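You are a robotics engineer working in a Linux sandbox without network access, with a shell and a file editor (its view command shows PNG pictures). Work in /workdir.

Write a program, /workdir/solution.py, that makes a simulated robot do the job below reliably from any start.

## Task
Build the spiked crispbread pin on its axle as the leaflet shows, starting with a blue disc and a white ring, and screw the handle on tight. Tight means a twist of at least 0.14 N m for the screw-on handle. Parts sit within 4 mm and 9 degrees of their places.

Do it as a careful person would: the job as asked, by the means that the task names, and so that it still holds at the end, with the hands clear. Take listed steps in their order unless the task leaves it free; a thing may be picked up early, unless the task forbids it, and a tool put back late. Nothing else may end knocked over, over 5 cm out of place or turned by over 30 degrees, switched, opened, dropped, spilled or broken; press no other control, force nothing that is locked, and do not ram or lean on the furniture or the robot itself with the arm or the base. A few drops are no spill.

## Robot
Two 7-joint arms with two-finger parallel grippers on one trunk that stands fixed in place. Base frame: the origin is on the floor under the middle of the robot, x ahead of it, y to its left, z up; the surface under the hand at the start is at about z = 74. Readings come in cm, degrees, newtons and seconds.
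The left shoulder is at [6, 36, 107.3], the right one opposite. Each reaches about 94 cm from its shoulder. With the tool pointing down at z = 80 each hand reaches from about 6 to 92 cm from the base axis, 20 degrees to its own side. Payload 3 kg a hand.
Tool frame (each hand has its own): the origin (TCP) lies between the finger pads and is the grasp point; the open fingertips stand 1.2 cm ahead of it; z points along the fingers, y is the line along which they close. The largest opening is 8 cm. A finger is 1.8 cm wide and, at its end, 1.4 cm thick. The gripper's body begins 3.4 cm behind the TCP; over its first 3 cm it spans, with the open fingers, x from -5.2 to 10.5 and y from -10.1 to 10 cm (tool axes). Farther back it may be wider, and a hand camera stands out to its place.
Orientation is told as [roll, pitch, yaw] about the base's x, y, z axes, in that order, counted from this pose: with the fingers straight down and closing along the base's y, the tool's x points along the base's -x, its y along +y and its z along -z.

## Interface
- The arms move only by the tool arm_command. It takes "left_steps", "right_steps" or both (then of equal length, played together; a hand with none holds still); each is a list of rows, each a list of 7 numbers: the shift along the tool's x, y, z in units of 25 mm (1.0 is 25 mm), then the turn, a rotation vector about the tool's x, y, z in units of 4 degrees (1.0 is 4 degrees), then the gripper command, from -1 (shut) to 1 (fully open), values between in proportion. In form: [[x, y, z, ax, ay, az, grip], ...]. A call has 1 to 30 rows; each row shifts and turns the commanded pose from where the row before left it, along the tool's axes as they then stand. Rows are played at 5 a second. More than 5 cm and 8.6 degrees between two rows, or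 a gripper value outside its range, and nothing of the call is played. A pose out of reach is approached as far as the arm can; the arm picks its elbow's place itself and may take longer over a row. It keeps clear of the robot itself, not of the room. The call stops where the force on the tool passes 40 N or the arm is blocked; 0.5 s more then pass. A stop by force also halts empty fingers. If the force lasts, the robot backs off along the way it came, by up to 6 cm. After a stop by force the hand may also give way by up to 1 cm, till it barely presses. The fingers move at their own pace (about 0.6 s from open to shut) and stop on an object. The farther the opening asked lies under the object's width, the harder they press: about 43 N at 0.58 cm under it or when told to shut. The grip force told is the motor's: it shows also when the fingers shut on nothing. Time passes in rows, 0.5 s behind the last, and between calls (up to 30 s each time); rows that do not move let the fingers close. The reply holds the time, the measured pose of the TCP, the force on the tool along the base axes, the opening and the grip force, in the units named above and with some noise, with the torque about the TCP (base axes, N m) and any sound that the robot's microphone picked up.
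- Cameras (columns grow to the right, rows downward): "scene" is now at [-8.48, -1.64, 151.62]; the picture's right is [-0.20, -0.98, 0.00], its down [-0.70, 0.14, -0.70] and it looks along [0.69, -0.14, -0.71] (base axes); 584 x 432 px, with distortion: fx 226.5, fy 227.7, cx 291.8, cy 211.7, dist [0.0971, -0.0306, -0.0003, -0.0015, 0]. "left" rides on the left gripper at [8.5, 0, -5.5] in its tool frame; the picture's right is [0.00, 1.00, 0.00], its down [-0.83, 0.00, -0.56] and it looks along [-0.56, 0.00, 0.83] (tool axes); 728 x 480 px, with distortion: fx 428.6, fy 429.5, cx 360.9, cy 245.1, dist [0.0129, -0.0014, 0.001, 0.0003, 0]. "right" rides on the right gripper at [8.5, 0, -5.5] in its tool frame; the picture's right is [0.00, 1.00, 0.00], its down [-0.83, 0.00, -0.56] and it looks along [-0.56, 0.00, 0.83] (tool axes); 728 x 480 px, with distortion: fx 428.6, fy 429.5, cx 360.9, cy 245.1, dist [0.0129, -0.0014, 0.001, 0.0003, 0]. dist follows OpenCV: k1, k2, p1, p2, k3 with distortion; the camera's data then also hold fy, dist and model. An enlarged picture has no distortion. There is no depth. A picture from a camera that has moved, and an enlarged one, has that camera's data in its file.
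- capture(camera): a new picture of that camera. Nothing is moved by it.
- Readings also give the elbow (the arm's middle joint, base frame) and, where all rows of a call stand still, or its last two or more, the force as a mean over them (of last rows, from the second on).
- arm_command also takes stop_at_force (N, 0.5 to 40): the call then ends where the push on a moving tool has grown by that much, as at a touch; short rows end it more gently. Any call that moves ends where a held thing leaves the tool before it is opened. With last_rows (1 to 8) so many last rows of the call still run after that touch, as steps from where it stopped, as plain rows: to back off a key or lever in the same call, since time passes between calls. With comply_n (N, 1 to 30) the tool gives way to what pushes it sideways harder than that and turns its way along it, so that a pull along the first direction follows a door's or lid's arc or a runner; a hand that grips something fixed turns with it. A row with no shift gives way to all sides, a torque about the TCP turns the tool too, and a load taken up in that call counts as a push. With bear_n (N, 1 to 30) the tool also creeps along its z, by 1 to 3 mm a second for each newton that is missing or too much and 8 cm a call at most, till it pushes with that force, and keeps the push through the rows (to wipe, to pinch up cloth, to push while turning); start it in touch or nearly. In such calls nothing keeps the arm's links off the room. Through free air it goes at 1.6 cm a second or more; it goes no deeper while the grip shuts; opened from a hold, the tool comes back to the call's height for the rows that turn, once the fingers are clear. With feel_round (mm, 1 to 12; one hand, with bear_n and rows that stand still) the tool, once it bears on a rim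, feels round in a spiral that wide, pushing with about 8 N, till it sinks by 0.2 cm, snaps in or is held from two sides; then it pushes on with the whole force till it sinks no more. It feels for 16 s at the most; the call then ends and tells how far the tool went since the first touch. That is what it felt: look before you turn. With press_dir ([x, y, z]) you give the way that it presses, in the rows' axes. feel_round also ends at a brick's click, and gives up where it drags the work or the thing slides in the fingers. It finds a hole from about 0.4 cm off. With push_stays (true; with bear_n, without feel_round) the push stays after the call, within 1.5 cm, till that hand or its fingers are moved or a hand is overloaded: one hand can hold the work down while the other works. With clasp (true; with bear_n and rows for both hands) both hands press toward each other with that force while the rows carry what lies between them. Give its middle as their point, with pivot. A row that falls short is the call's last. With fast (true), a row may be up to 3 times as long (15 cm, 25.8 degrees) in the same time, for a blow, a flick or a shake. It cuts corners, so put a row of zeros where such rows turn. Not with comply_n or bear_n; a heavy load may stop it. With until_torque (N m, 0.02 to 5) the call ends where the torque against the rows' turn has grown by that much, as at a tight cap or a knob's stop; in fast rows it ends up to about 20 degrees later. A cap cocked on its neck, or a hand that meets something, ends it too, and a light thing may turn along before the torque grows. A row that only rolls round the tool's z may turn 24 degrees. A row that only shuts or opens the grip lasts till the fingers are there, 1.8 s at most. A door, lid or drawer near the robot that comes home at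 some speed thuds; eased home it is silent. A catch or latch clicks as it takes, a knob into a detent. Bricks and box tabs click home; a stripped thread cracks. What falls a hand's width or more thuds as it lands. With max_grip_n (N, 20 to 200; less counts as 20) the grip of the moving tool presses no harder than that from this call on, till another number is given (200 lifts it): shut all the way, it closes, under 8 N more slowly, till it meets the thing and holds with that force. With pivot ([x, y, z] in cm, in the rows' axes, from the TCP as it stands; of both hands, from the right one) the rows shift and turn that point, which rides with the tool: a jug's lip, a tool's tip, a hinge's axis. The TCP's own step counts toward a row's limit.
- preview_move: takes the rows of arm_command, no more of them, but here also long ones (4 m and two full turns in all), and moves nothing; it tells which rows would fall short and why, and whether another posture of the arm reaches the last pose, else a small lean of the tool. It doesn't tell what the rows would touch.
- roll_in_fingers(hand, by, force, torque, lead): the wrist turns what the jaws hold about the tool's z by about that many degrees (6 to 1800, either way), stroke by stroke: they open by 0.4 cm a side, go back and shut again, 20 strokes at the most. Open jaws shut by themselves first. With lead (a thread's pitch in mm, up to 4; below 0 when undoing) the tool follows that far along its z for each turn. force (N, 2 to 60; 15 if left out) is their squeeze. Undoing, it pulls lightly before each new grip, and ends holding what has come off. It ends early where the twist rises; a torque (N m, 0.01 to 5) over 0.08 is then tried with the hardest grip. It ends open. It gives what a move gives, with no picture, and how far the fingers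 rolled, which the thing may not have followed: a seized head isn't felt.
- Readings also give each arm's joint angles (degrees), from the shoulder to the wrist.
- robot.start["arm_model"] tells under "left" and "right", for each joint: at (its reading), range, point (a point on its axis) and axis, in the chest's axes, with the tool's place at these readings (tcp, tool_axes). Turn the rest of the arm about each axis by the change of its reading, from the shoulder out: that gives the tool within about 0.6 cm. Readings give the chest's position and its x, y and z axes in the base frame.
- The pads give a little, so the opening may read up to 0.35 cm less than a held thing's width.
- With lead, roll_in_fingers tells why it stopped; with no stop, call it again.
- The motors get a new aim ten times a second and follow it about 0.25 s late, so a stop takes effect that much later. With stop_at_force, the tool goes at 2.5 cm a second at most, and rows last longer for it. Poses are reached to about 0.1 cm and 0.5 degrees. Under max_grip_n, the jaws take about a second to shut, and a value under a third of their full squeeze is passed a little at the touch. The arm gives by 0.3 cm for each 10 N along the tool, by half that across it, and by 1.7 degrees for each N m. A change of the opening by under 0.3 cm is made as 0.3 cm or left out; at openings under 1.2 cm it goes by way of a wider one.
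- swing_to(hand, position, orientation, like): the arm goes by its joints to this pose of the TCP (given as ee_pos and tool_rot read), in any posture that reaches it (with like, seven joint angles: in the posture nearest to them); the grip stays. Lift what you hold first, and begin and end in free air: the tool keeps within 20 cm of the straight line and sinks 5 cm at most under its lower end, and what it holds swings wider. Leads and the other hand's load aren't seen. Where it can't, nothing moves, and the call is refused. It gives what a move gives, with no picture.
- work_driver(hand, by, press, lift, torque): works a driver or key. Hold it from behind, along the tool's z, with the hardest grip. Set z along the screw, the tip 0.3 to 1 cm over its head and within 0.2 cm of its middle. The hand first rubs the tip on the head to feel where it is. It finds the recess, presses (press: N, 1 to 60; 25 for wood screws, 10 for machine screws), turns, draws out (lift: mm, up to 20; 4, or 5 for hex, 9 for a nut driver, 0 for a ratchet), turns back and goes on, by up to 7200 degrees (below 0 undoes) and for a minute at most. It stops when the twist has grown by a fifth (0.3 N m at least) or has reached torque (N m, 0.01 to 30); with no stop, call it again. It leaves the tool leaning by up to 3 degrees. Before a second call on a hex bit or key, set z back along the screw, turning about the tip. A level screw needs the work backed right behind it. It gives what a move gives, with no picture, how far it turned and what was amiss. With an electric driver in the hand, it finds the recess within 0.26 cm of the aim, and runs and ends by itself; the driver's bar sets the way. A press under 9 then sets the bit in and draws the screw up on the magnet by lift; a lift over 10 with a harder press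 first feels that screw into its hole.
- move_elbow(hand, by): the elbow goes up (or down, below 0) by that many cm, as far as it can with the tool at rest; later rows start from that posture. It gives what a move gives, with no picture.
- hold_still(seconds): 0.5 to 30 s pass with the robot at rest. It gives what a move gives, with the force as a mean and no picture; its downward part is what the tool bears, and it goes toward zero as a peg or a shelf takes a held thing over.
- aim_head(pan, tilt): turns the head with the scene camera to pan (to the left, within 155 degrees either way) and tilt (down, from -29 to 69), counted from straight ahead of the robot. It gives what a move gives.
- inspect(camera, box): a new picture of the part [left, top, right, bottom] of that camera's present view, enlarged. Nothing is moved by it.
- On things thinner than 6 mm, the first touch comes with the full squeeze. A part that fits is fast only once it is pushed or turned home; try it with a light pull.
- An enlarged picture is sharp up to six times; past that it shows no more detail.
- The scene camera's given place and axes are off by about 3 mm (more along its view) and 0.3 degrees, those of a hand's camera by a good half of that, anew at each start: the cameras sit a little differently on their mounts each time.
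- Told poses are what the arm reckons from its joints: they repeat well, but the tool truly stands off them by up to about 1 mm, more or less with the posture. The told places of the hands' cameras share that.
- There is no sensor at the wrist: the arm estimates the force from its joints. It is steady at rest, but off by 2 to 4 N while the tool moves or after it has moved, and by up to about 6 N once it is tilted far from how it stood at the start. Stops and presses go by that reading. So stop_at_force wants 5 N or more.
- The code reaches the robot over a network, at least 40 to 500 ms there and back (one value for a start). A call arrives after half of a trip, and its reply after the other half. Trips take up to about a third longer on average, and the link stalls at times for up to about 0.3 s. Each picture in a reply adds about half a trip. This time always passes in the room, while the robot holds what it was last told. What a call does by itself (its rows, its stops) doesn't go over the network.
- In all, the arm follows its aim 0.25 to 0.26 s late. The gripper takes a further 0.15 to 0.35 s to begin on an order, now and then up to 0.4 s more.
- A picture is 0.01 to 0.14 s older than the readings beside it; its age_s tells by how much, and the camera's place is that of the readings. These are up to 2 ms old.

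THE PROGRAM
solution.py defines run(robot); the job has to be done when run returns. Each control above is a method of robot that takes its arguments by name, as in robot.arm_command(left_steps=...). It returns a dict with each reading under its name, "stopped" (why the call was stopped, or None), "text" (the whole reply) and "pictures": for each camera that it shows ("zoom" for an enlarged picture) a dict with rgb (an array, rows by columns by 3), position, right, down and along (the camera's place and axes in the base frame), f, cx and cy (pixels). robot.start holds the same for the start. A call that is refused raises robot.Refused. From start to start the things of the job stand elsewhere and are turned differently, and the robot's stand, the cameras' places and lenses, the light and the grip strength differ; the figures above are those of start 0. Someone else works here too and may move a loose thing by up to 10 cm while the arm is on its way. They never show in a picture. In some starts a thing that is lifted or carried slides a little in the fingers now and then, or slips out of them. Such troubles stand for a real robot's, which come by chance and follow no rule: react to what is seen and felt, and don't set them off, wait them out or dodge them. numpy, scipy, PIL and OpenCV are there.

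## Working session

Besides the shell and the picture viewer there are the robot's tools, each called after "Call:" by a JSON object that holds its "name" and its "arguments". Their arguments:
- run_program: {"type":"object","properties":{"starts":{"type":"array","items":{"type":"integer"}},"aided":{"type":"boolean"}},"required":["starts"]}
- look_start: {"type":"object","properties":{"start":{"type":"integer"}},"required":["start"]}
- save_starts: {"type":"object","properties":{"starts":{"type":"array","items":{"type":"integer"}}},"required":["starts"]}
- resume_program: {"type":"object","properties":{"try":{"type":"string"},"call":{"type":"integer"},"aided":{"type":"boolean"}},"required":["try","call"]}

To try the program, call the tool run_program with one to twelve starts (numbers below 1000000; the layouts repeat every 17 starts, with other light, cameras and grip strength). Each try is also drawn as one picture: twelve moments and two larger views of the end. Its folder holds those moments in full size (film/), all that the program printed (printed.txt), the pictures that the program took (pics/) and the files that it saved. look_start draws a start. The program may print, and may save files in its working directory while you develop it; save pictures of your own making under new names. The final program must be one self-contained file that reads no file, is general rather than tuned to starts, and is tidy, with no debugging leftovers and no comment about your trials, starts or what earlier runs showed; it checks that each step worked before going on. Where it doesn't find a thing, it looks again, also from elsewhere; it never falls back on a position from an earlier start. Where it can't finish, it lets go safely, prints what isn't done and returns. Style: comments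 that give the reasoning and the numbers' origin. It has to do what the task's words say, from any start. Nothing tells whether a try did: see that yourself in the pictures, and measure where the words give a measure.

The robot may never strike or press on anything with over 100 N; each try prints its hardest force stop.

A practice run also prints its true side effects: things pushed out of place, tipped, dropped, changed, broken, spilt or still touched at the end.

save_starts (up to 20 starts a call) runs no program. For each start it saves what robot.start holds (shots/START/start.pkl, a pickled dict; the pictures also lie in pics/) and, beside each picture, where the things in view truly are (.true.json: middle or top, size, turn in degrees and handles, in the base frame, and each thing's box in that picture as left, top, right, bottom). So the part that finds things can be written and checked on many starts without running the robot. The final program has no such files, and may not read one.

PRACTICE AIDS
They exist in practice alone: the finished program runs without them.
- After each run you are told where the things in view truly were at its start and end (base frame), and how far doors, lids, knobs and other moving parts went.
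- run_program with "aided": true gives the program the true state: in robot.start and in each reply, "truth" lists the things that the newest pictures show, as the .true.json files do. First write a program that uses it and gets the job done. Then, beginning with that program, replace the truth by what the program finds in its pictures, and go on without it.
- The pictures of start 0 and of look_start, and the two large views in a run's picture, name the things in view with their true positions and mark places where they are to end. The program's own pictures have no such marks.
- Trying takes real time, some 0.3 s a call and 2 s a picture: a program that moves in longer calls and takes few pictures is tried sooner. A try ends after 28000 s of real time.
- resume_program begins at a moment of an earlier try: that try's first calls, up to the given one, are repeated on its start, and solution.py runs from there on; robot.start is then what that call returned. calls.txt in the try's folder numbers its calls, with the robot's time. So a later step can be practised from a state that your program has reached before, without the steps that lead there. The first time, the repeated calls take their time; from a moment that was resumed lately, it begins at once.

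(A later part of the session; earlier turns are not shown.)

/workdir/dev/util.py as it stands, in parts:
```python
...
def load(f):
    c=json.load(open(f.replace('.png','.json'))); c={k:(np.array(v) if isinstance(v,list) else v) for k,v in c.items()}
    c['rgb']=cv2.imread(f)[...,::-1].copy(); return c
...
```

View /workdir/start0/pics/000_scene.png

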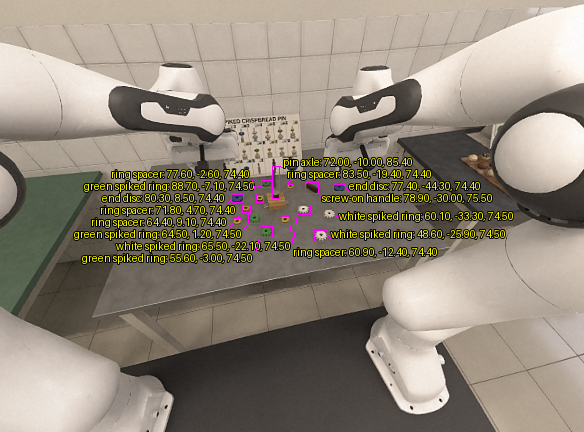

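```bash
cd /workdir && cat dev/mont.py dev/kin0.py dev/feas.py dev/feas3.py && ls runs runs/007_start0 runs/007_start0/pics && cat > /tmp/v.py <<'E'
import pickle,cv2,numpy as np
ims=[]
for s in (0,4,5,9):
    st,log=pickle.load(open(f'runs/007_start{s}/log.pkl','rb'))
    row=[cv2.resize(l[2]['rgb'],(485,320),interpolation=cv2.INTER_AREA) for l in log if l[0] in('near','far')]
    ims.append(np.hstack(row))
cv2.imwrite('pics/m1.png',np.vstack(ims)[...,::-1])
print([(l[0],l[1],l[2]['rgb'].shape,list(l[2].keys())) for l in log])
print(st.keys())
E
python3 /tmp/v.py
```

```text
import sys,cv2,numpy as np
out,cols,w=sys.argv[1],int(sys.argv[2]),int(sys.argv[3])
ims=[]
for f in sys.argv[4:]:
    i=cv2.imread(f); i=cv2.resize(i,(w,int(w*i.shape[0]/i.shape[1])),interpolation=cv2.INTER_AREA)
    cv2.putText(i,f.split('/')[-1][:-4],(3,14),0,.45,(255,0,255),1); ims.append(i)
h=max(i.shape[0] for i in ims); ims=[np.pad(i,((0,h-i.shape[0]),(0,0),(0,0))) for i in ims]
while len(ims)%cols: ims.append(ims[0]*0)
cv2.imwrite(out,np.vstack([np.hstack(ims[r:r+cols]) for r in range(0,len(ims),cols)]))
import numpy as np, cv2
from scipy.spatial.transform import Rotation as Rot
def rot(axis,deg):
    return cv2.Rodrigues(np.asarray(axis,float)*np.radians(deg))[0]
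class Kin:
    def __init__(s,m,chest,side):
        s.q0=np.array(m['at']); s.lim=np.array(m['range']); s.P=np.array(m['point'])+chest; s.A=np.array(m['axis']); s.A/=np.linalg.norm(s.A,axis=1)[:,None]
        s.tcp=np.array(m['tcp'])+chest; s.R=np.array(m['tool_axes']).T; s.side=side
    def fk(s,q):
        R=np.eye(3); t=np.zeros(3); P=[];A=[]
        for i in range(7):
            P.append(R@s.P[i]+t); A.append(R@s.A[i])
            Q=rot(s.A[i],q[i]-s.q0[i]); t=t+R@(s.P[i]-Q@s.P[i]); R=R@Q
        return R@s.tcp+t,R@s.R,np.array(P),np.array(A)
def project(c,X):
    d=np.atleast_2d(X)-c['position']; z=d@c['along']; x=d@c['right']/z; y=d@c['down']/z
    if 'dist' in c:
        k1,k2,p1,p2,k3=c['dist']; r=x*x+y*y; g=1+r*(k1+r*(k2+r*k3))
        x,y=x*g+2*p1*x*y+p2*(r+2*x*x),y*g+p1*(r+2*y*y)+2*p2*x*y
    return np.stack([c['cx']+c['f']*x,c['cy']+c.get('fy',c['f'])*y],-1),z
import sys,json,pickle,time; sys.path.insert(0,'dev')
from kin import *
def things(i):
    T={}
    for c in ['scene','left','right']:
        for t in json.load(open(f'shots/{i}/pics/000_{c}.true.json'))['things']: T[(t['name'],tuple(t['centre']))]=t
    return list(T.values())
def box(C,c,h):
    d=abs(C-c)-h; return np.linalg.norm(np.maximum(d,0),axis=-1)+np.minimum(d.max(-1),0)
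def cyl(C,c,r,top):
    d=np.stack([np.linalg.norm(C[...,:2]-c[:2],axis=-1)-r,C[...,2]-top],-1); return np.linalg.norm(np.maximum(d,0),axis=-1)+np.minimum(d.max(-1),0)
def clear(C,r,ax,stack):
    d=[cyl(C,ax,.7,96),cyl(C,ax,1.6,81.8),box(C,np.r_[ax[:2],74],[3.5,4,5]),box(C,np.r_[ax[:2],74],[1.2,6.2,.6])]
    if stack>81.8: d.append(cyl(C,ax,2.9,stack))
    d.append(((ax[0]+21+(C[...,2]-74)*.32)-C[...,0])*.95+np.maximum(C[...,2]-103,0))
    return (np.min(d,0)-r).min(-1)
for i in range(17):
    st=pickle.load(open(f'shots/{i}/start.pkl','rb')); T=things(i); ax=np.array([t for t in T if t['name']=='pin axle'][0]['centre'])
    arms=[Arm(h,st) for h in('left','right')]
    print('start',i,ax,[round(np.hypot(*(ax-a.P[0])[:2]),1) for a in arms])
    for t in T:
        if t['name']=='pin axle': continue
        c=np.array(t['centre']); res=[]
        hd='handle' in t['name']
        yaws=np.array([t['yaw'],t['yaw']+180]) if hd else np.arange(0,360,30.)+(t['yaw']+15 if 'white' in t['name'] else t['yaw'])
        Y,Ti,S=[a.ravel() for a in np.meshgrid(yaws,[0,-15,12,22,32,42],[0,25,50,-25])]
        R=tool(Y,Ti); p=np.tile(c,(len(Y),1)); p[:,2]=75.4+.2*(Ti!=0)
        for a in arms:
            q,ok=a.posture(p,R,S); C,r=a.spheres(q,(2 if hd else t['size'][0])+1.4)
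            ok&=(C[:,:-12,2]-r[:-12]).min(1)>74.5
            res.append((np.where(ok,clear(C,r,ax,0),-9),np.where(ok,clear(C,r,ax,94),-9)))
        v=max(r[1][(Ti==0)&(S==0)].max() for r in res)
        if v<1.2:
            out=f"   {t['name'][:8]:8s} rel {np.round(c-ax,1)[:2]} d={[round(float(np.hypot(*(c-a.P[0])[:2])),1) for a in arms]} vert/full {v:.1f}"
            for nm,m in(('vert bare',Ti==0),('any',Ti<99)):
                k=int(np.argmax([r[0][m].max() for r in res])); j=np.argmax(np.where(m,res[k][0],-99)); out+=f" | {nm} {res[k][0][j]:.1f} {'LR'[k]} y{Y[j]%360:.0f} t{Ti[j]} s{S[j]}"
            print(out)
OFF=float(__import__("sys").argv[1])
import sys,json,pickle,time; sys.path.insert(0,'dev')
from kin import *
exec(open('dev/feas.py').read().split('def clear')[0].split('from kin import *')[1])
LF=[(23,26,-19.5,24),(16,23,-26,22),(20,23,-22,21.5),(28,21,-14,22),(29,25,-14,23),(18,23,-24,24),(16,23.5,-26,26),(25,24.5,-18,24),(19,25.5,-23,25),(23,22.5,-19,19),(21,22,-21,22),(29,23,-13,20.5),(10,23,-32,25),(23,21.5,-19,25),(21,26,-21,25.5),(20,24,-22,23),(30.5,24.5,-12,24)]
def clear(C,r,ax,stack,lf):
    d=[cyl(C,ax,.7,96),cyl(C,ax,1.6,81.8),box(C,np.r_[ax[:2],74],[3.5,4,5]),box(C,np.r_[ax[:2],74],[1.2,6.2,.6])]
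    if stack>81.8: d.append(cyl(C,ax,2.9,stack))
    a=ax[:2]+[lf[1],lf[0]]; b=ax[:2]+[lf[3],lf[2]]; t=(a-b)/np.linalg.norm(a-b); n=np.array([t[1],-t[0]]); X=C[...,:2]-(a+b)/2
    e=np.stack([(-(X@n)+(C[...,2]-74)*.32)*.95,abs(X@t)-21,C[...,2]-103],-1); d.append(np.linalg.norm(np.maximum(e,0),axis=-1)+np.minimum(e.max(-1),0))
    return (np.min(d,0)-r).min(-1)
TIP=np.array([[x,y,z] for x,z in((-.9,.9),(-.65,1.2),(.65,1.2),(.9,.9)) for y in(-1.4,1.4)])
for i in range(17):
    st=pickle.load(open(f'shots/{i}/start.pkl','rb')); T=things(i); ax=np.array([t for t in T if t['name']=='pin axle'][0]['centre'])
    arms=[Arm(h,st) for h in('left','right')]
    for t in T:
        if t['name']=='pin axle': continue
        c=np.array(t['centre']); hd='handle' in t['name']
        yaws=np.array([t['yaw'],t['yaw']+180]) if hd else np.arange(0,360,30.)+(t['yaw']+15 if 'white' in t['name'] else t['yaw'])
        Y,S=[a.ravel() for a in np.meshgrid(yaws,[0,25,50])]
        R=tool(Y,0*Y); p=np.tile(c,(len(Y),1)); p[:,2]=75.4; v=-9
        for a in arms:
            q,ok=a.posture(p,R,S); C,r=a.spheres(q,(2 if hd else t['size'][0])+1.4)
            v=max(v,np.where(ok,clear(C,r,ax,0,LF[i]),-9).max())
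        if v>1.5: continue
        out=f"{i:2d} {t['name'][:6]} rel {np.round(c-ax,1)[:2]} v{v:.1f}"
        Y,Ti,Ro,S,F=[a.ravel() for a in np.meshgrid(np.arange(0,360,15.),[0,-15,15,30,42,52],[0,8],[0,25,50,-25],[-1,1])]
        R=tool(Y,Ti)@turn(np.array([1.,0,0]),Ro*F); tp=np.stack([np.sign(Ti)*-.75,F*(4.7+.5*(Ro>0)),1.1+0*F],-1)
        p=np.r_[c[:2],t['foot_top_z'][1]]-mv(R,tp); res=[]
        for a in arms:
            d=(a.P[0]-c)*[1,1,0]; q,ok=a.posture(p+d/np.linalg.norm(d)*OFF,R,S); C,r=a.spheres(q,8); ok&=(C[:,:-12,2]-r[:-12]).min(1)>75.2
            res.append(np.where(ok,clear(C,r,ax,0,LF[i]),-9))
        for nm,m in(('pitch',Ro==0),('any',Ti<99)):
            k=int(np.argmax([r[m].max() for r in res])); j=np.argmax(np.where(m,res[k],-99)); out+=f" | {nm} {res[k][j]:.1f} {'LR'[k]} y{Y[j]%360:.0f} t{Ti[j]} r{Ro[j]} s{S[j]} f{F[j]}"
        if max(r[Ro==0].max() for r in res)<4: print(out)
runs:
002_start3
003_start3
004_start3
005_start3
006_start3
007_start0
007_start11
007_start12
007_start15
007_start16
007_start4
007_start5
007_start9

runs/007_start0:
calls.txt
film
film.png
log.pkl
pics
printed.txt
solution.py

runs/007_start0/pics:
000_left.json
000_left.png
000_right.json
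000_right.png
000_scene.json
000_scene.png
003_left.json
003_left.png
004_zoom.json
004_zoom.png
005_right.json
005_right.png
006_zoom.json
006_zoom.png
010_left.json
010_left.png
011_right.json
011_right.png
015_zoom.json
015_zoom.png
017_zoom.json
017_zoom.png
020_zoom.json
020_zoom.png
[('near', 'left', (480, 728, 3), ['position', 'right', 'down', 'along', 'f', 'cx', 'cy', 'fy', 'dist', 'model', 'age_s', 'rgb']), ('fingers', 'left', (479, 728, 3), ['position', 'right', 'down', 'along', 'f', 'cx', 'cy', 'age_s', 'rgb']), ('near', 'right', (480, 728, 3), ['position', 'right', 'down', 'along', 'f', 'cx', 'cy', 'fy', 'dist', 'model', 'age_s', 'rgb']), ('fingers', 'right', (479, 728, 3), ['position', 'right', 'down', 'along', 'f', 'cx', 'cy', 'age_s', 'rgb']), ('far', 'left', (480, 728, 3), ['position', 'right', 'down', 'along', 'f', 'cx', 'cy', 'fy', 'dist', 'model', 'age_s', 'rgb']), ('far', 'right', (480, 728, 3), ['position', 'right', 'down', 'along', 'f', 'cx', 'cy', 'fy', 'dist', 'model', 'age_s', 'rgb']), ('axle', 'right', (479, 728, 3), ['position', 'right', 'down', 'along', 'f', 'cx', 'cy', 'age_s', 'rgb']), ('axle', 'right', (479, 728, 3), ['position', 'right', 'down', 'along', 'f', 'cx', 'cy', 'age_s', 'rgb']), ('axle', 'right', (479, 728, 3), ['position', 'right', 'down', 'along', 'f', 'cx', 'cy', 'age_s', 'rgb'])]
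dict_keys(['stopped', 'text', 'time_s', 'left_ee_pos', 'left_tool_rot', 'left_force', 'left_wrist_torque', 'left_gripper_width', 'left_finger_force', 'left_joint angles', 'left_elbow', 'right_ee_pos', 'right_tool_rot', 'right_force', 'right_wrist_torque', 'right_gripper_width', 'right_finger_force', 'right_joint angles', 'right_elbow', 'chest position', 'chest axes', 'head pan, tilt', 'truth', 'pictures', 'arm_model'])
```

View /workdir/pics/m1.png

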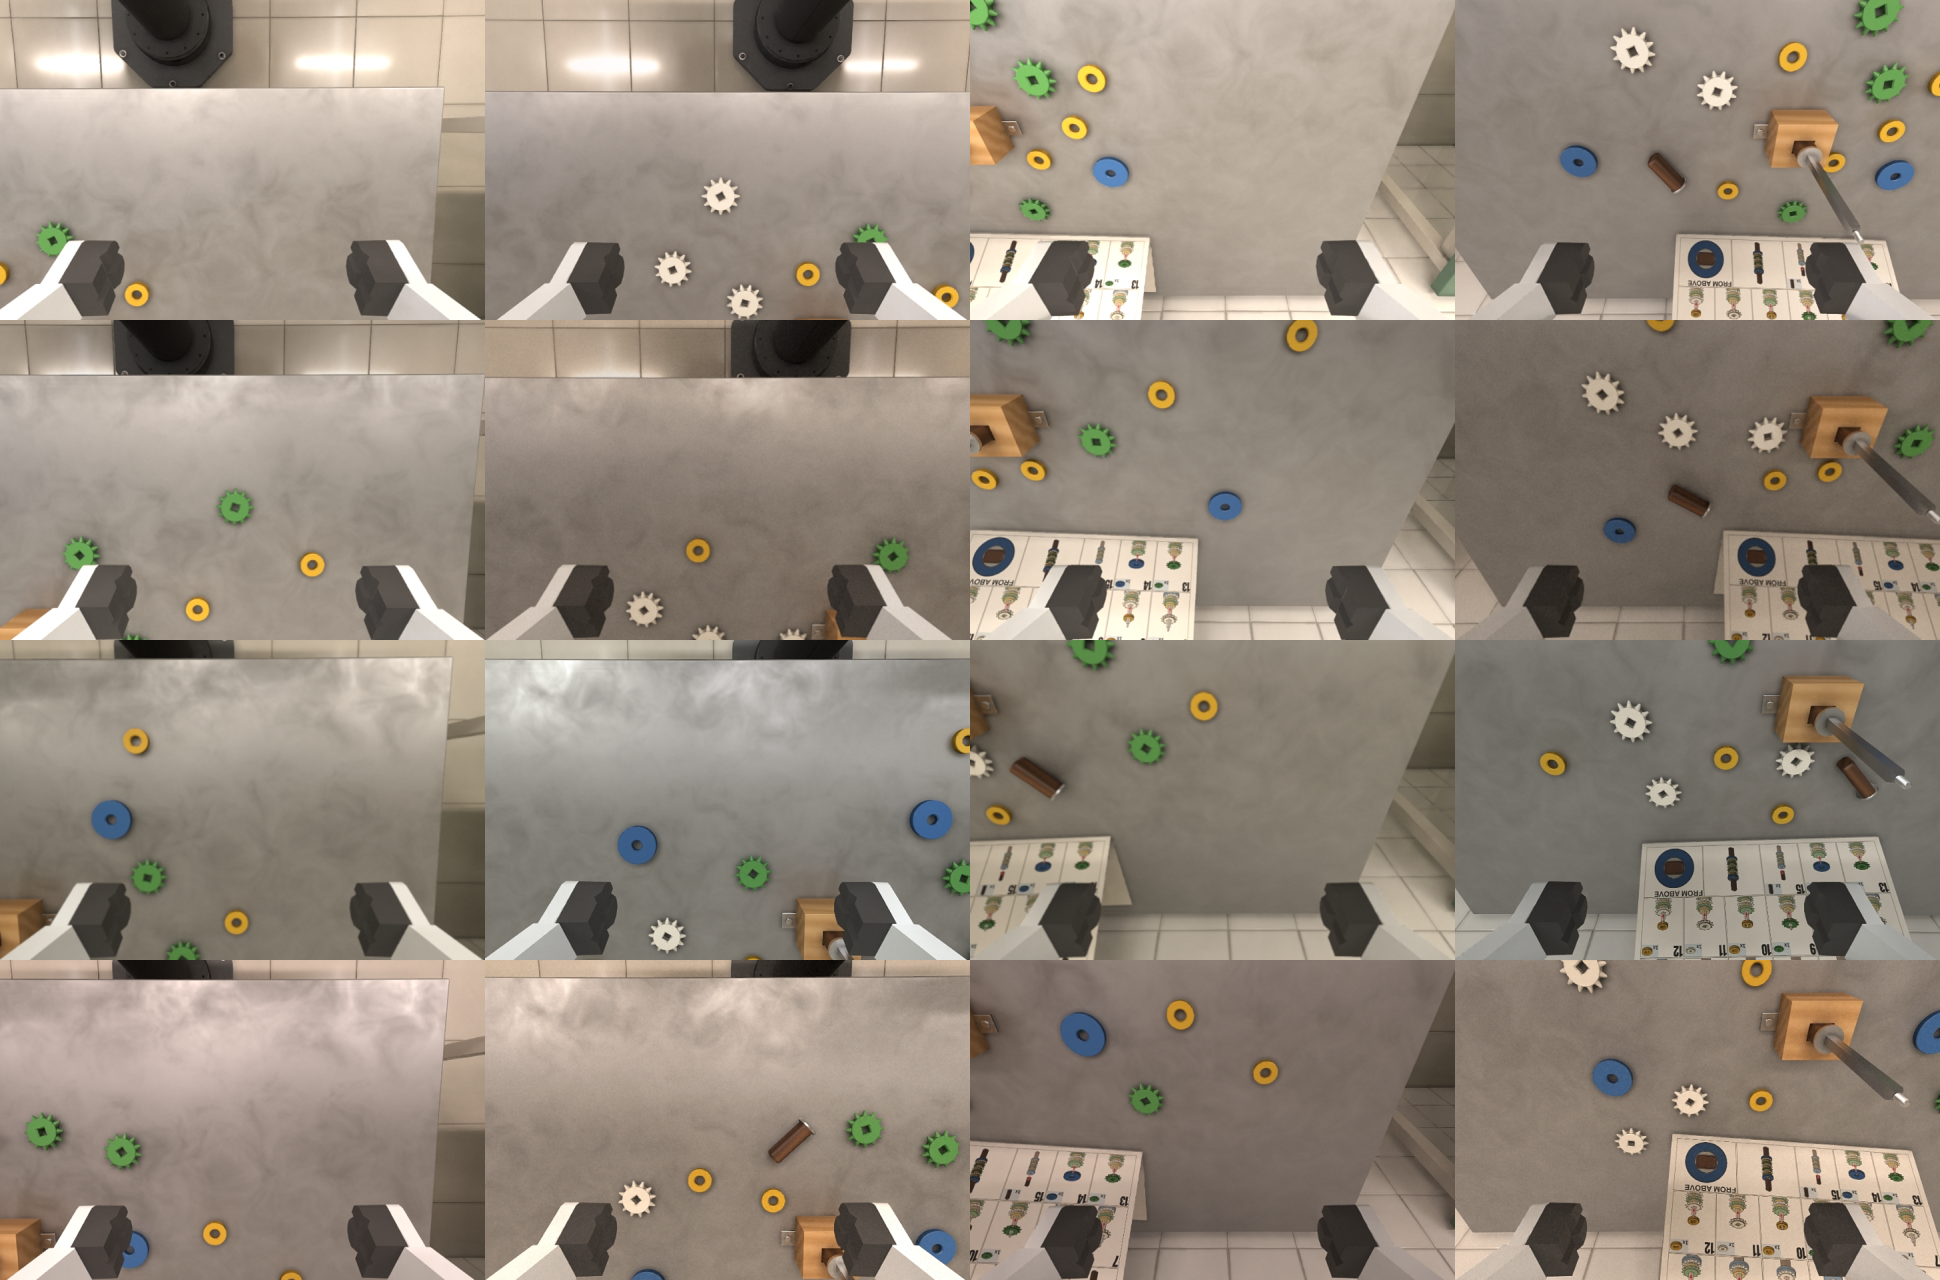

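```bash
cd /workdir && cat > /tmp/v.py <<'E'
import pickle,cv2,numpy as np
ims=[]
for s in (0,4,5,9):
    st,log=pickle.load(open(f'runs/007_start{s}/log.pkl','rb'))
    row=[cv2.resize(l[2]['rgb'],(485,320),interpolation=cv2.INTER_AREA) for l in log if l[0] in('axle',)]+[cv2.resize(l[2]['rgb'],(485,320),interpolation=cv2.INTER_AREA) for l in log if l[0] in('fingers',)][:1]
    ims.append(np.hstack(row))
cv2.imwrite('pics/m1.png',np.vstack(ims)[...,::-1])
E
python3 /tmp/v.py; ls runs/004_start3/pics/*.png | tr '\n' ' '; python3 dev/mont.py pics/m2.png 3 640 runs/004_start3/pics/0{40,42,48,49,60,62}*.png
```

```text
runs/004_start3/pics/000_left.png runs/004_start3/pics/000_right.png runs/004_start3/pics/000_scene.png runs/004_start3/pics/012_left.png runs/004_start3/pics/019_left.png runs/004_start3/pics/020_zoom.png runs/004_start3/pics/021_right.png runs/004_start3/pics/022_zoom.png runs/004_start3/pics/023_zoom.png runs/004_start3/pics/026_left.png runs/004_start3/pics/027_right.png runs/004_start3/pics/028_zoom.png runs/004_start3/pics/030_left.png runs/004_start3/pics/040_left.png runs/004_start3/pics/042_left.png runs/004_start3/pics/048_left.png runs/004_start3/pics/049_zoom.png runs/004_start3/pics/050_right.png runs/004_start3/pics/051_zoom.png runs/004_start3/pics/060_left.png runs/004_start3/pics/062_left.png runs/004_start3/pics/063_right.png 
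```

View /workdir/pics/m1.png

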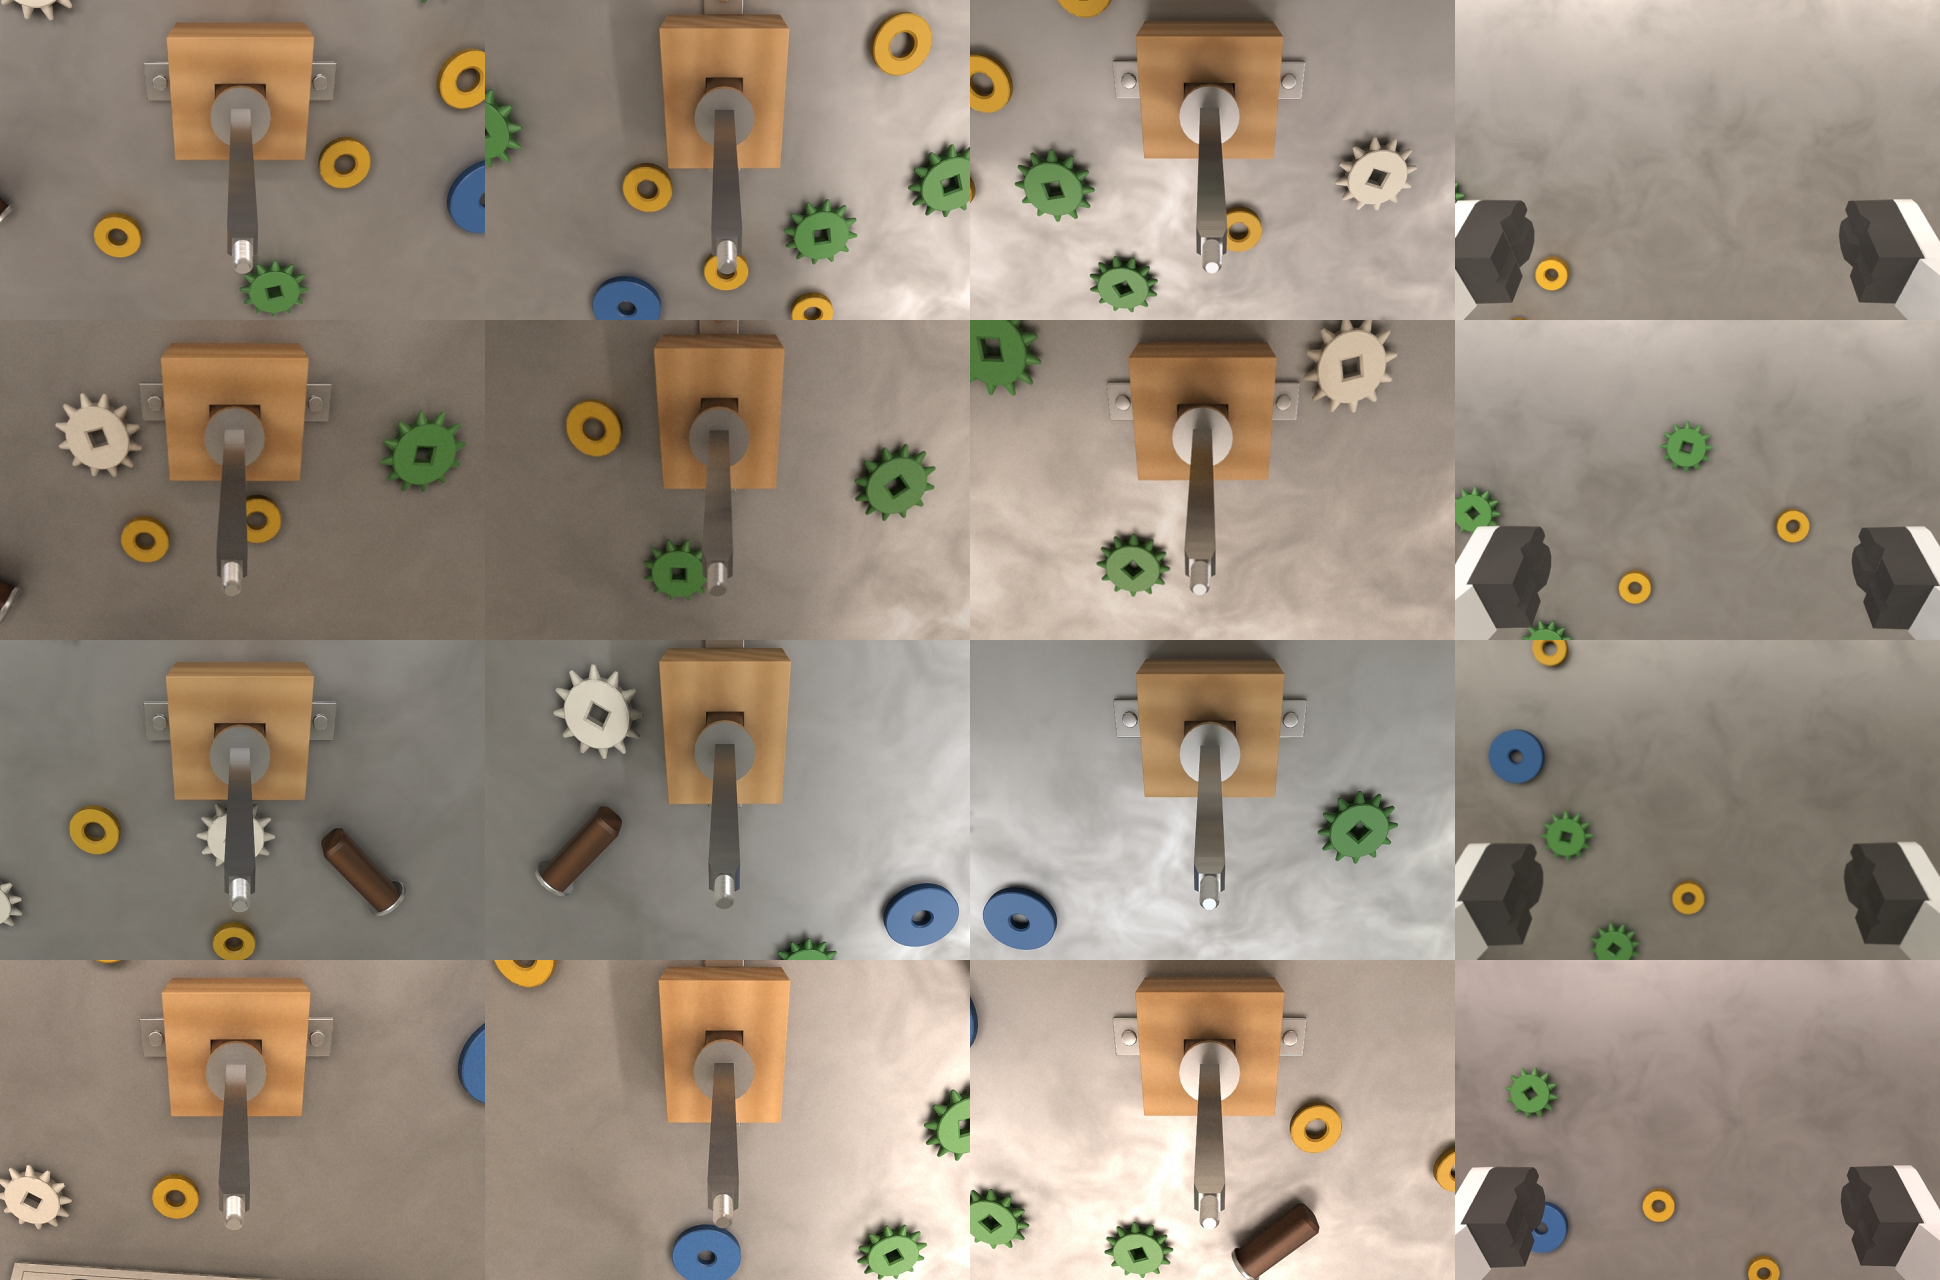

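View /workdir/pics/m2.png

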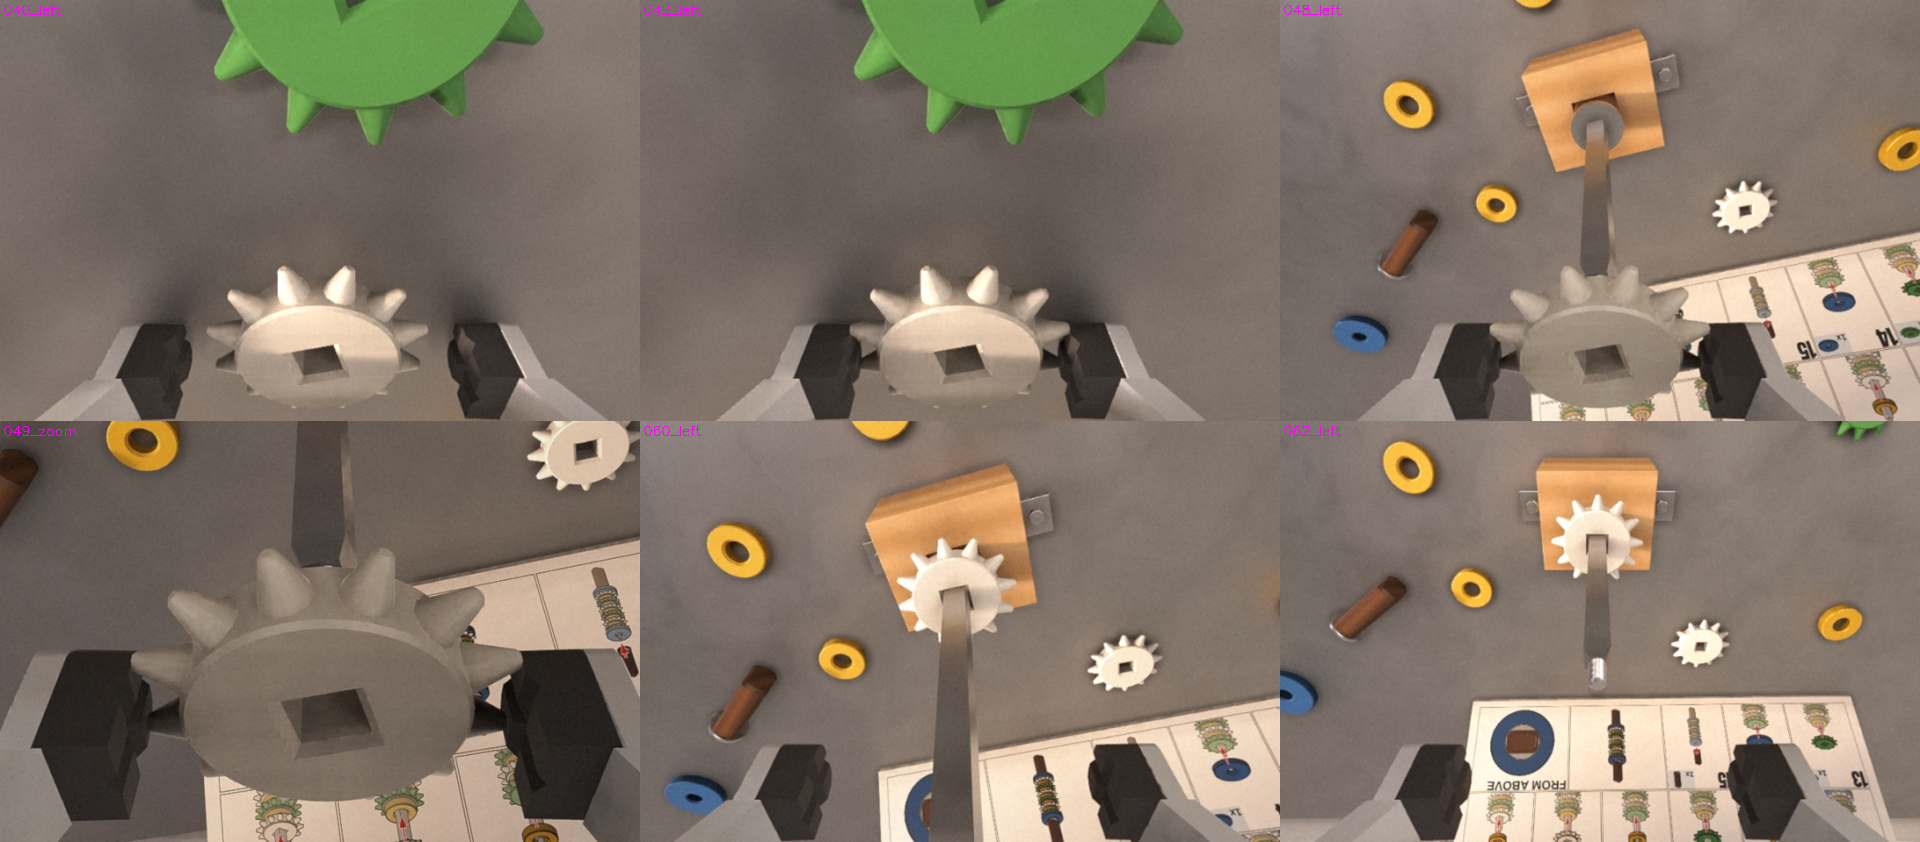

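```bash
cd /workdir && python3 - <<'E'
import pickle,numpy as np
st,log=pickle.load(open('runs/007_start0/log.pkl','rb'))
print(st['arm_model']['left'])
print(st['text'][:1500])
print(log[0][3][:3])
for h in ('left','right'):
    c=st['pictures'][h]; print({k:v for k,v in c.items() if k!='rgb'})
E
python3 dev/feas.py | head -90
```

```text
{'at': [19.72, 5.81, 4.82, 110.77, -0.54, 63.44, 24.78], 'range': [[-164.0, 164.0], [-99.0, 99.0], [-164.0, 164.0], [6.0, 174.0], [-164.0, 164.0], [-33.0, 179.0], [-209.0, 119.0]], 'point': [[6.0, 36.0, 0.0], [6.0, 36.0, 0.0], [9.01, 34.92, 31.44], [16.48, 31.51, 30.6], [51.05, 15.65, 20.81], [51.05, 15.65, 20.81], [59.04, 11.96, 10.11]], 'axis': [[0.0, 0.0, -1.0], [0.3375, 0.9413, 0.0], [-0.0954, 0.0342, -0.9949], [0.415, 0.9098, -0.0085], [-0.8122, 0.3747, 0.4472], [0.4188, 0.9081, -0.0001], [0.0001, 0.0001, 1.0]], 'slides': [False, False, False, False, False, False, False], 'tcp': [59.04, 11.96, 0.11], 'tool_axes': [[-1.0, -0.0003, 0.0001], [-0.0003, 1.0, -0.0001], [-0.0001, -0.0001, -1.0]]}
time_s: 0.0
left_ee_pos: [59.05, 11.94, 107.41]
left_tool_rot: [0.0, 0.0, 0.0]
left_force: [0.0, 0.0, 0.0]
left_wrist_torque: [0.0, 0.0, 0.0]
left_gripper_width: 7.99
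left_finger_force: 0.1
left_joint angles: [19.7, 5.8, 4.8, 110.8, -0.5, 63.4, 24.8]
left_elbow: [16.49, 31.48, 137.9]
right_ee_pos: [51.08, -34.57, 106.5]
right_tool_rot: [0.0, 0.0, 0.0]
right_force: [0.0, 0.0, 0.0]
right_wrist_torque: [0.0, 0.0, 0.0]
right_gripper_width: 7.99
right_finger_force: 0.1
right_joint angles: [2.4, -16.1, -0.6, 137.2, -0.2, 58.9, 2.0]
right_elbow: [5.22, -36.1, 139.9]
chest position: [0.0, 0.01, 107.31]
chest axes: [[1.0, 0.0, 0.0], [0.0, 1.0, 0.0], [0.0, 0.0, 1.0]]
head pan, tilt: [-11.6, 45.6]
[{'name': 'end disc', 'centre': [80.3, 8.5, 74.4], 'size': [5.8, 5.8, 0.9], 'yaw': 1.0, 'tilt': 0, 'foot_top_z': [74.0, 74.9]}, {'name': 'white spiked ring', 'centre': [48.6, -25.9, 74.5], 'size': [5.8, 5.8, 1.1], 'yaw': -150.0, 'tilt': 0, 'foot_top_z': [74.0, 75.1]}, {'name': 'ring spacer', 'centre': [71.8, 4.7, 74.4], 'size': [3.6, 3.6, 0.9], 'yaw': -93.0, 'tilt': 0, 'foot_top_z': [74.0, 74.9]}]
{'position': array([ 50.52,  11.96, 112.92]), 'right': array([-4.0e-04,  1.0e+00, -2.2e-03]), 'down': array([0.8266, 0.0016, 0.5629]), 'along': array([ 0.5629, -0.0017, -0.8266]), 'f': 428.6, 'cx': 360.9, 'cy': 245.1, 'fy': 429.5, 'dist': array([ 0.0129, -0.0014,  0.001 ,  0.0003,  0.    ]), 'model': 'radial', 'age_s': 0.043}
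{'position': array([ 42.56, -34.62, 112.02]), 'right': array([ 2.0e-04,  1.0e+00, -2.4e-03]), 'down': array([0.8263, 0.0011, 0.5632]), 'along': array([ 0.5632, -0.0021, -0.8263]), 'f': 428.6, 'cx': 360.9, 'cy': 245.1, 'fy': 429.5, 'dist': array([ 0.0129, -0.0014,  0.001 ,  0.0003,  0.    ]), 'model': 'radial', 'age_s': 0.039}
start 0 [ 72.  -10.   85.4] [np.float64(80.5), np.float64(70.9)]
   green sp rel [16.7  2.9] d=[93.3, 87.6] vert/full -9.0 | vert bare -9.0 L y15 t0 s0 | any -3.7 R y195 t42 s-25
   ring spa rel [11.5 -9.4] d=[95.3, 79.3] vert/full -3.1 | vert bare -0.4 R y199 t0 s50 | any 3.0 R y169 t12 s50
   ring spa rel [5.6 7.4] d=[81.3, 79.0] vert/full -2.8 | vert bare -1.1 R y120 t0 s-25 | any 0.9 L y90 t42 s50
start 1 [ 62.  -10.   85.4] [np.float64(72.5), np.float64(61.7)]
   end disc rel [13.8  3.3] d=[81.8, 75.7] vert/full -2.2 | vert bare -0.3 R y43 t0 s-25 | any 2.7 L y163 t22 s50
start 2 [57.  -5.  85.4] [np.float64(65.4), np.float64(59.7)]
   ring spa rel [11.8  0.6] d=[74.7, 70.3] vert/full -3.9 | vert bare -2.8 L y311 t0 s50 | any 3.1 R y341 t22 s25
   green sp rel [  6.4 -10.8] d=[77.3, 60.8] vert/full -0.1 | vert bare 3.5 R y154 t0 s50 | any 4.8 R y304 t32 s-25
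   ring spa rel [ 14.4 -13.6] d=[85.2, 67.7] vert/full 1.0 | vert bare 3.0 R y18 t0 s25 | any 4.7 R y348 t-15 s25
   screw-on rel [15.4 -5.9] d=[81.3, 71.0] vert/full -2.6 | vert bare 1.7 R y355 t0 s50 | any 1.7 R y355 t0 s50
start 3 [72.   0.  85.4] [np.float64(75.2), np.float64(75.2)]
   ring spa rel [  7.3 -11.4] d=[87.3, 77.3] vert/full -0.3 | vert bare 3.8 R y87 t0 s50 | any 4.9 R y117 t-15 s50
   ring spa rel [-8.3 -2.1] d=[69.2, 66.9] vert/full 0.1 | vert bare 0.6 L y25 t0 s-25 | any 3.2 R y175 t42 s0
   white sp rel [13.6 10.4] d=[83.6, 92.1] vert/full -9.0 | vert bare -9.0 L y194 t0 s0 | any 4.3 L y344 t-15 s50
   end disc rel [ 20.2 -34.1] d=[111.1, 86.2] vert/full -9.0 | vert bare -9.0 L y77 t0 s0 | any -0.9 R y167 t42 s-25
start 4 [67.  -5.  85.4] [np.float64(73.5), np.float64(68.4)]
   ring spa rel [10.1 -6.8] d=[85.7, 75.1] vert/full -3.9 | vert bare 0.7 R y192 t0 s50 | any 2.6 R y132 t-15 s50
   white sp rel [ 2.2 -9.2] d=[80.7, 66.9] vert/full 0.9 | vert bare 0.9 R y119 t0 s-25 | any 2.7 R y299 t32 s-25
   ring spa rel [8.4 1.6] d=[79.8, 76.7] vert/full -5.2 | vert bare -4.1 R y214 t0 s50 | any -0.2 L y334 t-15 s-25
   end disc rel [ 21.4 -33.8] d=[111.3, 82.4] vert/full -9.0 | vert bare -9.0 L y141 t0 s0 | any -1.8 R y171 t42 s25
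   screw-on rel [ 13.6 -20.9] d=[96.9, 75.3] vert/full 0.1 | vert bare 0.1 R y57 t0 s25 | any 1.7 R y237 t42 s25
start 5 [ 62.  -10.   85.4] [np.float64(72.5), np.float64(61.7)]
   ring spa rel [  7.7 -10.6] d=[85.2, 65.5] vert/full -1.9 | vert bare 3.6 R y157 t0 s50 | any 5.4 R y337 t22 s50
   ring spa rel [18.  -0.5] d=[87.4, 78.3] vert/full -0.4 | vert bare -0.4 R y20 t0 s0 | any 1.0 R y200 t42 s25
   white sp rel [ 8.1 -0.3] d=[79.1, 69.1] vert/full -3.7 | vert bare -1.9 R y344 t0 s50 | any 1.5 R y344 t32 s50
   screw-on rel [10.5  9. ] d=[76.1, 75.1] vert/full -1.3 | vert bare 3.3 L y224 t0 s50 | any 3.3 L y224 t0 s50
start 6 [72.   5.  85.4] [np.float64(72.9), np.float64(77.7)]
   end disc rel [13.2 41.2] d=[79.8, 114.1] vert/full -9.0 | vert bare -9.0 L y191 t0 s0 | any 5.8 L y191 t42 s50
   white sp rel [ 12.4 -22.1] d=[94.7, 80.6] vert/full -9.0 | vert bare -9.0 L y159 t0 s0 | any 6.7 R y189 t42 s25
   ring spa rel [ 17. -14.] d=[94.4, 87.3] vert/full -9.0 | vert bare -9.0 L y159 t0 s0 | any 2.5 R y189 t42 s-25
   ring spa rel [ 7.  -9.4] d=[83.4, 79.5] vert/full -0.7 | vert bare 2.3 R y346 t0 s25 | any 3.8 R y286 t22 s50
   green sp rel [13.5 21. ] d=[80.1, 100.8] vert/full -9.0 | vert bare -9.0 L y188 t0 s0 | any 5.8 L y188 t42 s50
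start 7 [ 67.  -10.   85.4] [np.float64(76.4), np.float64(66.3)]
   green sp rel [13.7 -4.8] d=[90.3, 77.6] vert/full -3.1 | vert bare -1.6 R y151 t0 s-25 | any 2.1 R y211 t22 s50
   white sp rel [ 20.5 -24.4] d=[107.7, 81.5] vert/full -9.0 | vert bare -9.0 L y211 t0 s0 | any -0.4 R y181 t42 s50
   green sp rel [14.7 18.1] d=[80.7, 87.6] vert/full -9.0 | vert bare -9.0 L y278 t0 s0 | any 4.6 L y188 t42 s25
   screw-on rel [12.5  7.3] d=[83.1, 80.7] vert/full -9.0 | vert bare -9.0 L y114 t0 s0 | any 1.0 L y114 t42 s0
start 8 [62.   0.  85.4] [np.float64(66.6), np.float64(66.6)]
   ring spa rel [19.3 25.3] d=[76.1, 97.1] vert/full -1.6 | vert bare -1.6 L y21 t0 s0 | any 0.3 L y171 t42 s50
   ring spa rel [11.6  1.4] d=[75.9, 77.3] vert/full -3.7 | vert bare -3.3 R y294 t0 s-25 | any 0.9 L y54 t22 s0
   green sp rel [17.1 36.4] d=[73.1, 102.9] vert/full 0.2 | vert bare 0.2 L y357 t0 s0 | any 2.7 L y177 t42 s25
   screw-on rel [17.7 14. ] d=[76.9, 89.1] vert/full -2.8 | vert bare -2.8 L y134 t0 s25 | any -0.7 L y134 t42 s-25
start 9 [ 62.  -10.   85.4] [np.float64(72.4), np.float64(61.7)]
   ring spa rel [11.9 -4.8] d=[84.8, 71.1] vert/full -4.7 | vert bare -0.9 R y123 t0 s50 | any 2.7 R y3 t22 s-25
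   ring spa rel [-6.2 -7.6] d=[73.1, 53.1] vert/full 0.9 | vert bare 1.3 R y6 t0 s0 | any 3.5 L y216 t42 s-25
   white sp rel [ 20. -26.] d=[104.7, 76.0] vert/full -2.3 | vert bare -2.3 R y339 t0 s0 | any -0.5 R y189 t42 s0
start 10 [67.   0.  85.4] [np.float64(70.8), np.float64(70.8)]
   end disc rel [16.5 33.1] d=[77.6, 103.8] vert/full 1.0 | vert bare 1.0 L y18 t0 s25 | any 2.7 L y348 t-15 s-25
   white sp rel [12.3  8. ] d=[78.5, 85.5] vert/full -3.0 | vert bare 0.6 L y57 t0 s50 | any 3.2 L y177 t22 s25
   screw-on rel [13.2 -5.3] d=[84.9, 80.3] vert/full -9.0 | vert bare -9.0 L y168 t0 s0 | any 0.5 R y168 t22 s25
start 11 [72.   0.  85.4] [np.float64(75.2), np.float64(75.2)]
   green sp rel [ 11.  -10.5] d=[90.0, 81.1] vert/full -9.0 | vert bare -9.0 L y128 t0 s0 | any 3.6 R y158 t12 s50
   green sp rel [13.6 25.4] d=[80.3, 100.5] vert/full -9.0 | vert bare -9.0 L y316 t0 s0 | any 5.3 L y346 t-15 s0
   screw-on rel [ 15.2 -29.6] d=[104.4, 81.5] vert/full -9.0 | vert bare -9.0 L y63 t0 s0 | any -0.5 R y243 t42 s0
start 12 [ 57.  -10.   85.4] [np.float64(68.7), np.float64(57.2)]
   ring spa rel [16.7 -2.9] d=[83.5, 71.5] vert/full -1.4 | vert bare 0.6 R y2 t0 s-25 | any 1.7 R y212 t42 s50
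   green sp rel [12.1  5.2] d=[75.2, 70.4] vert/full -2.5 | vert bare 1.7 L y230 t0 s50 | any 2.7 R y20 t22 s-25
   screw-on rel [10.2 -8.4] d=[81.9, 63.7] vert/full -3.1 | vert bare 3.6 R y7 t0 s50 | any 3.7 R y7 t22 s50
start 13 [62.   5.  85.4] [np.float64(64.0), np.float64(69.4)]
   ring spa rel [ 8.2 -7.7] d=[75.0, 72.3] vert/full -1.8 | vert bare 2.6 R y358 t0 s50 | any 3.7 R y328 t32 s-25
   ring spa rel [15.4 -9.4] d=[82.0, 78.1] vert/full -0.9 | vert bare 1.8 R y0 t0 s50 | any 3.7 R y0 t-15 s25
   green sp rel [ 8.5 12.6] d=[67.1, 83.9] vert/full -0.3 | vert bare 4.5 L y230 t0 s50 | any 6.2 L y20 t22 s50
start 14 [62.   0.  85.4] [np.float64(66.6), np.float64(66.6)]
   green sp rel [14.4 13.1] d=[74.0, 85.8] vert/full 0.9 | vert bare 2.9 L y344 t0 s25 | any 4.6 L y14 t-15 s50
   ring spa rel [19.1 -6.6] d=[86.4, 80.7] vert/full -9.0 | vert bare -9.0 L y249 t0 s0 | any 0.5 R y189 t42 s50
   white sp rel [ 9.4 -2.7] d=[76.0, 73.4] vert/full -4.0 | vert bare -0.8 R y126 t0 s50 | any 1.6 R y306 t22 s50
start 15 [ 62.  -10.   85.4] [np.float64(72.5), np.float64(61.7)]
   ring spa rel [17.3  1.1] d=[85.9, 78.1] vert/full 0.1 | vert bare 0.3 R y338 t0 s0 | any 1.6 L y158 t42 s0
   ring spa rel [ 16.3 -24.8] d=[101.2, 72.3] vert/full 1.0 | vert bare 1.0 R y356 t0 s50 | any 3.5 R y176 t42 s50
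   green sp rel [12.7 -5.6] d=[85.9, 71.7] vert/full -4.0 | vert bare -0.3 R y59 t0 s50 | any 2.4 R y329 t12 s-25
   screw-on rel [7.6 5.8] d=[75.2, 71.1] vert/full -2.0 | vert bare -0.4 L y331 t0 s25 | any 0.6 R y331 t32 s25
start 16 [72.   0.  85.4] [np.float64(75.2), np.float64(75.2)]
   ring spa rel [11.7  7.2] d=[82.9, 88.9] vert/full -9.0 | vert bare -9.0 L y249 t0 s0 | any 2.1 L y159 t12 s50
   ring spa rel [13.6 33. ] d=[79.7, 105.3] vert/full -9.0 | vert bare -9.0 L y30 t0 s0 | any 6.2 L y180 t42 s0
   green sp rel [14.7 -1. ] d=[88.8, 88.0] vert/full -9.0 | vert bare -9.0 L y187 t0 s0 | any -0.2 R y217 t42 s25
   green sp rel [14.  20.8] d=[81.4, 98.1] vert/full -9.0 | vert bare -9.0 L y51 t0 s0 | any 5.2 L y171 t42 s25
```

```bash
cd /workdir
cat > /tmp/v.py <<'E'
import pickle,cv2,numpy as np
ims=[]
for s in (0,4,5,9,11,12):
    st,log=pickle.load(open(f'runs/007_start{s}/log.pkl','rb'))
    l=[l for l in log if l[0]=='near'][s%2]
    im=cv2.resize(l[2]['rgb'][345:480,60:220],None,fx=4,fy=4,interpolation=cv2.INTER_CUBIC)
    im=(255*(im/255.)**.7).astype(np.uint8)
    for u in range(60,220,20): cv2.putText(im,str(u),((u-60)*4,12),0,.4,(255,0,0),1); im[14:22,(u-60)*4]=(255,0,0)
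    for v in range(360,480,20): cv2.putText(im,str(v),(600,(v-345)*4),0,.4,(255,0,0),1); im[(v-345)*4,630:]=(255,0,0)
    ims.append(im)
cv2.imwrite('pics/m1.png',np.vstack([np.hstack(ims[:3]),np.hstack(ims[3:])])[...,::-1])
E
python3 /tmp/v.py; ls runs/003_start3/pics/*.png | xargs -n1 basename | tr '\n' ' '; ls runs/005_start3/pics/*.png | xargs -n1 basename | tr '\n' ' '
```

```text
000_left.png 000_right.png 000_scene.png 003_right.png 004_zoom.png 007_right.png 008_zoom.png 010_right.png 011_zoom.png 013_right.png 014_zoom.png 018_right.png 019_zoom.png 023_right.png 024_zoom.png 026_right.png 027_zoom.png 029_right.png 030_zoom.png 035_left.png 036_zoom.png 039_left.png 040_zoom.png 042_left.png 043_zoom.png 045_left.png 046_zoom.png 000_left.png 000_right.png 000_scene.png 005_right.png 006_scene.png 008_right.png 012_right.png 014_right.png 021_left.png 022_scene.png 027_right.png 028_zoom.png 032_right.png 033_zoom.png 037_right.png 038_zoom.png 041_right.png 042_zoom.png 046_right.png 
```

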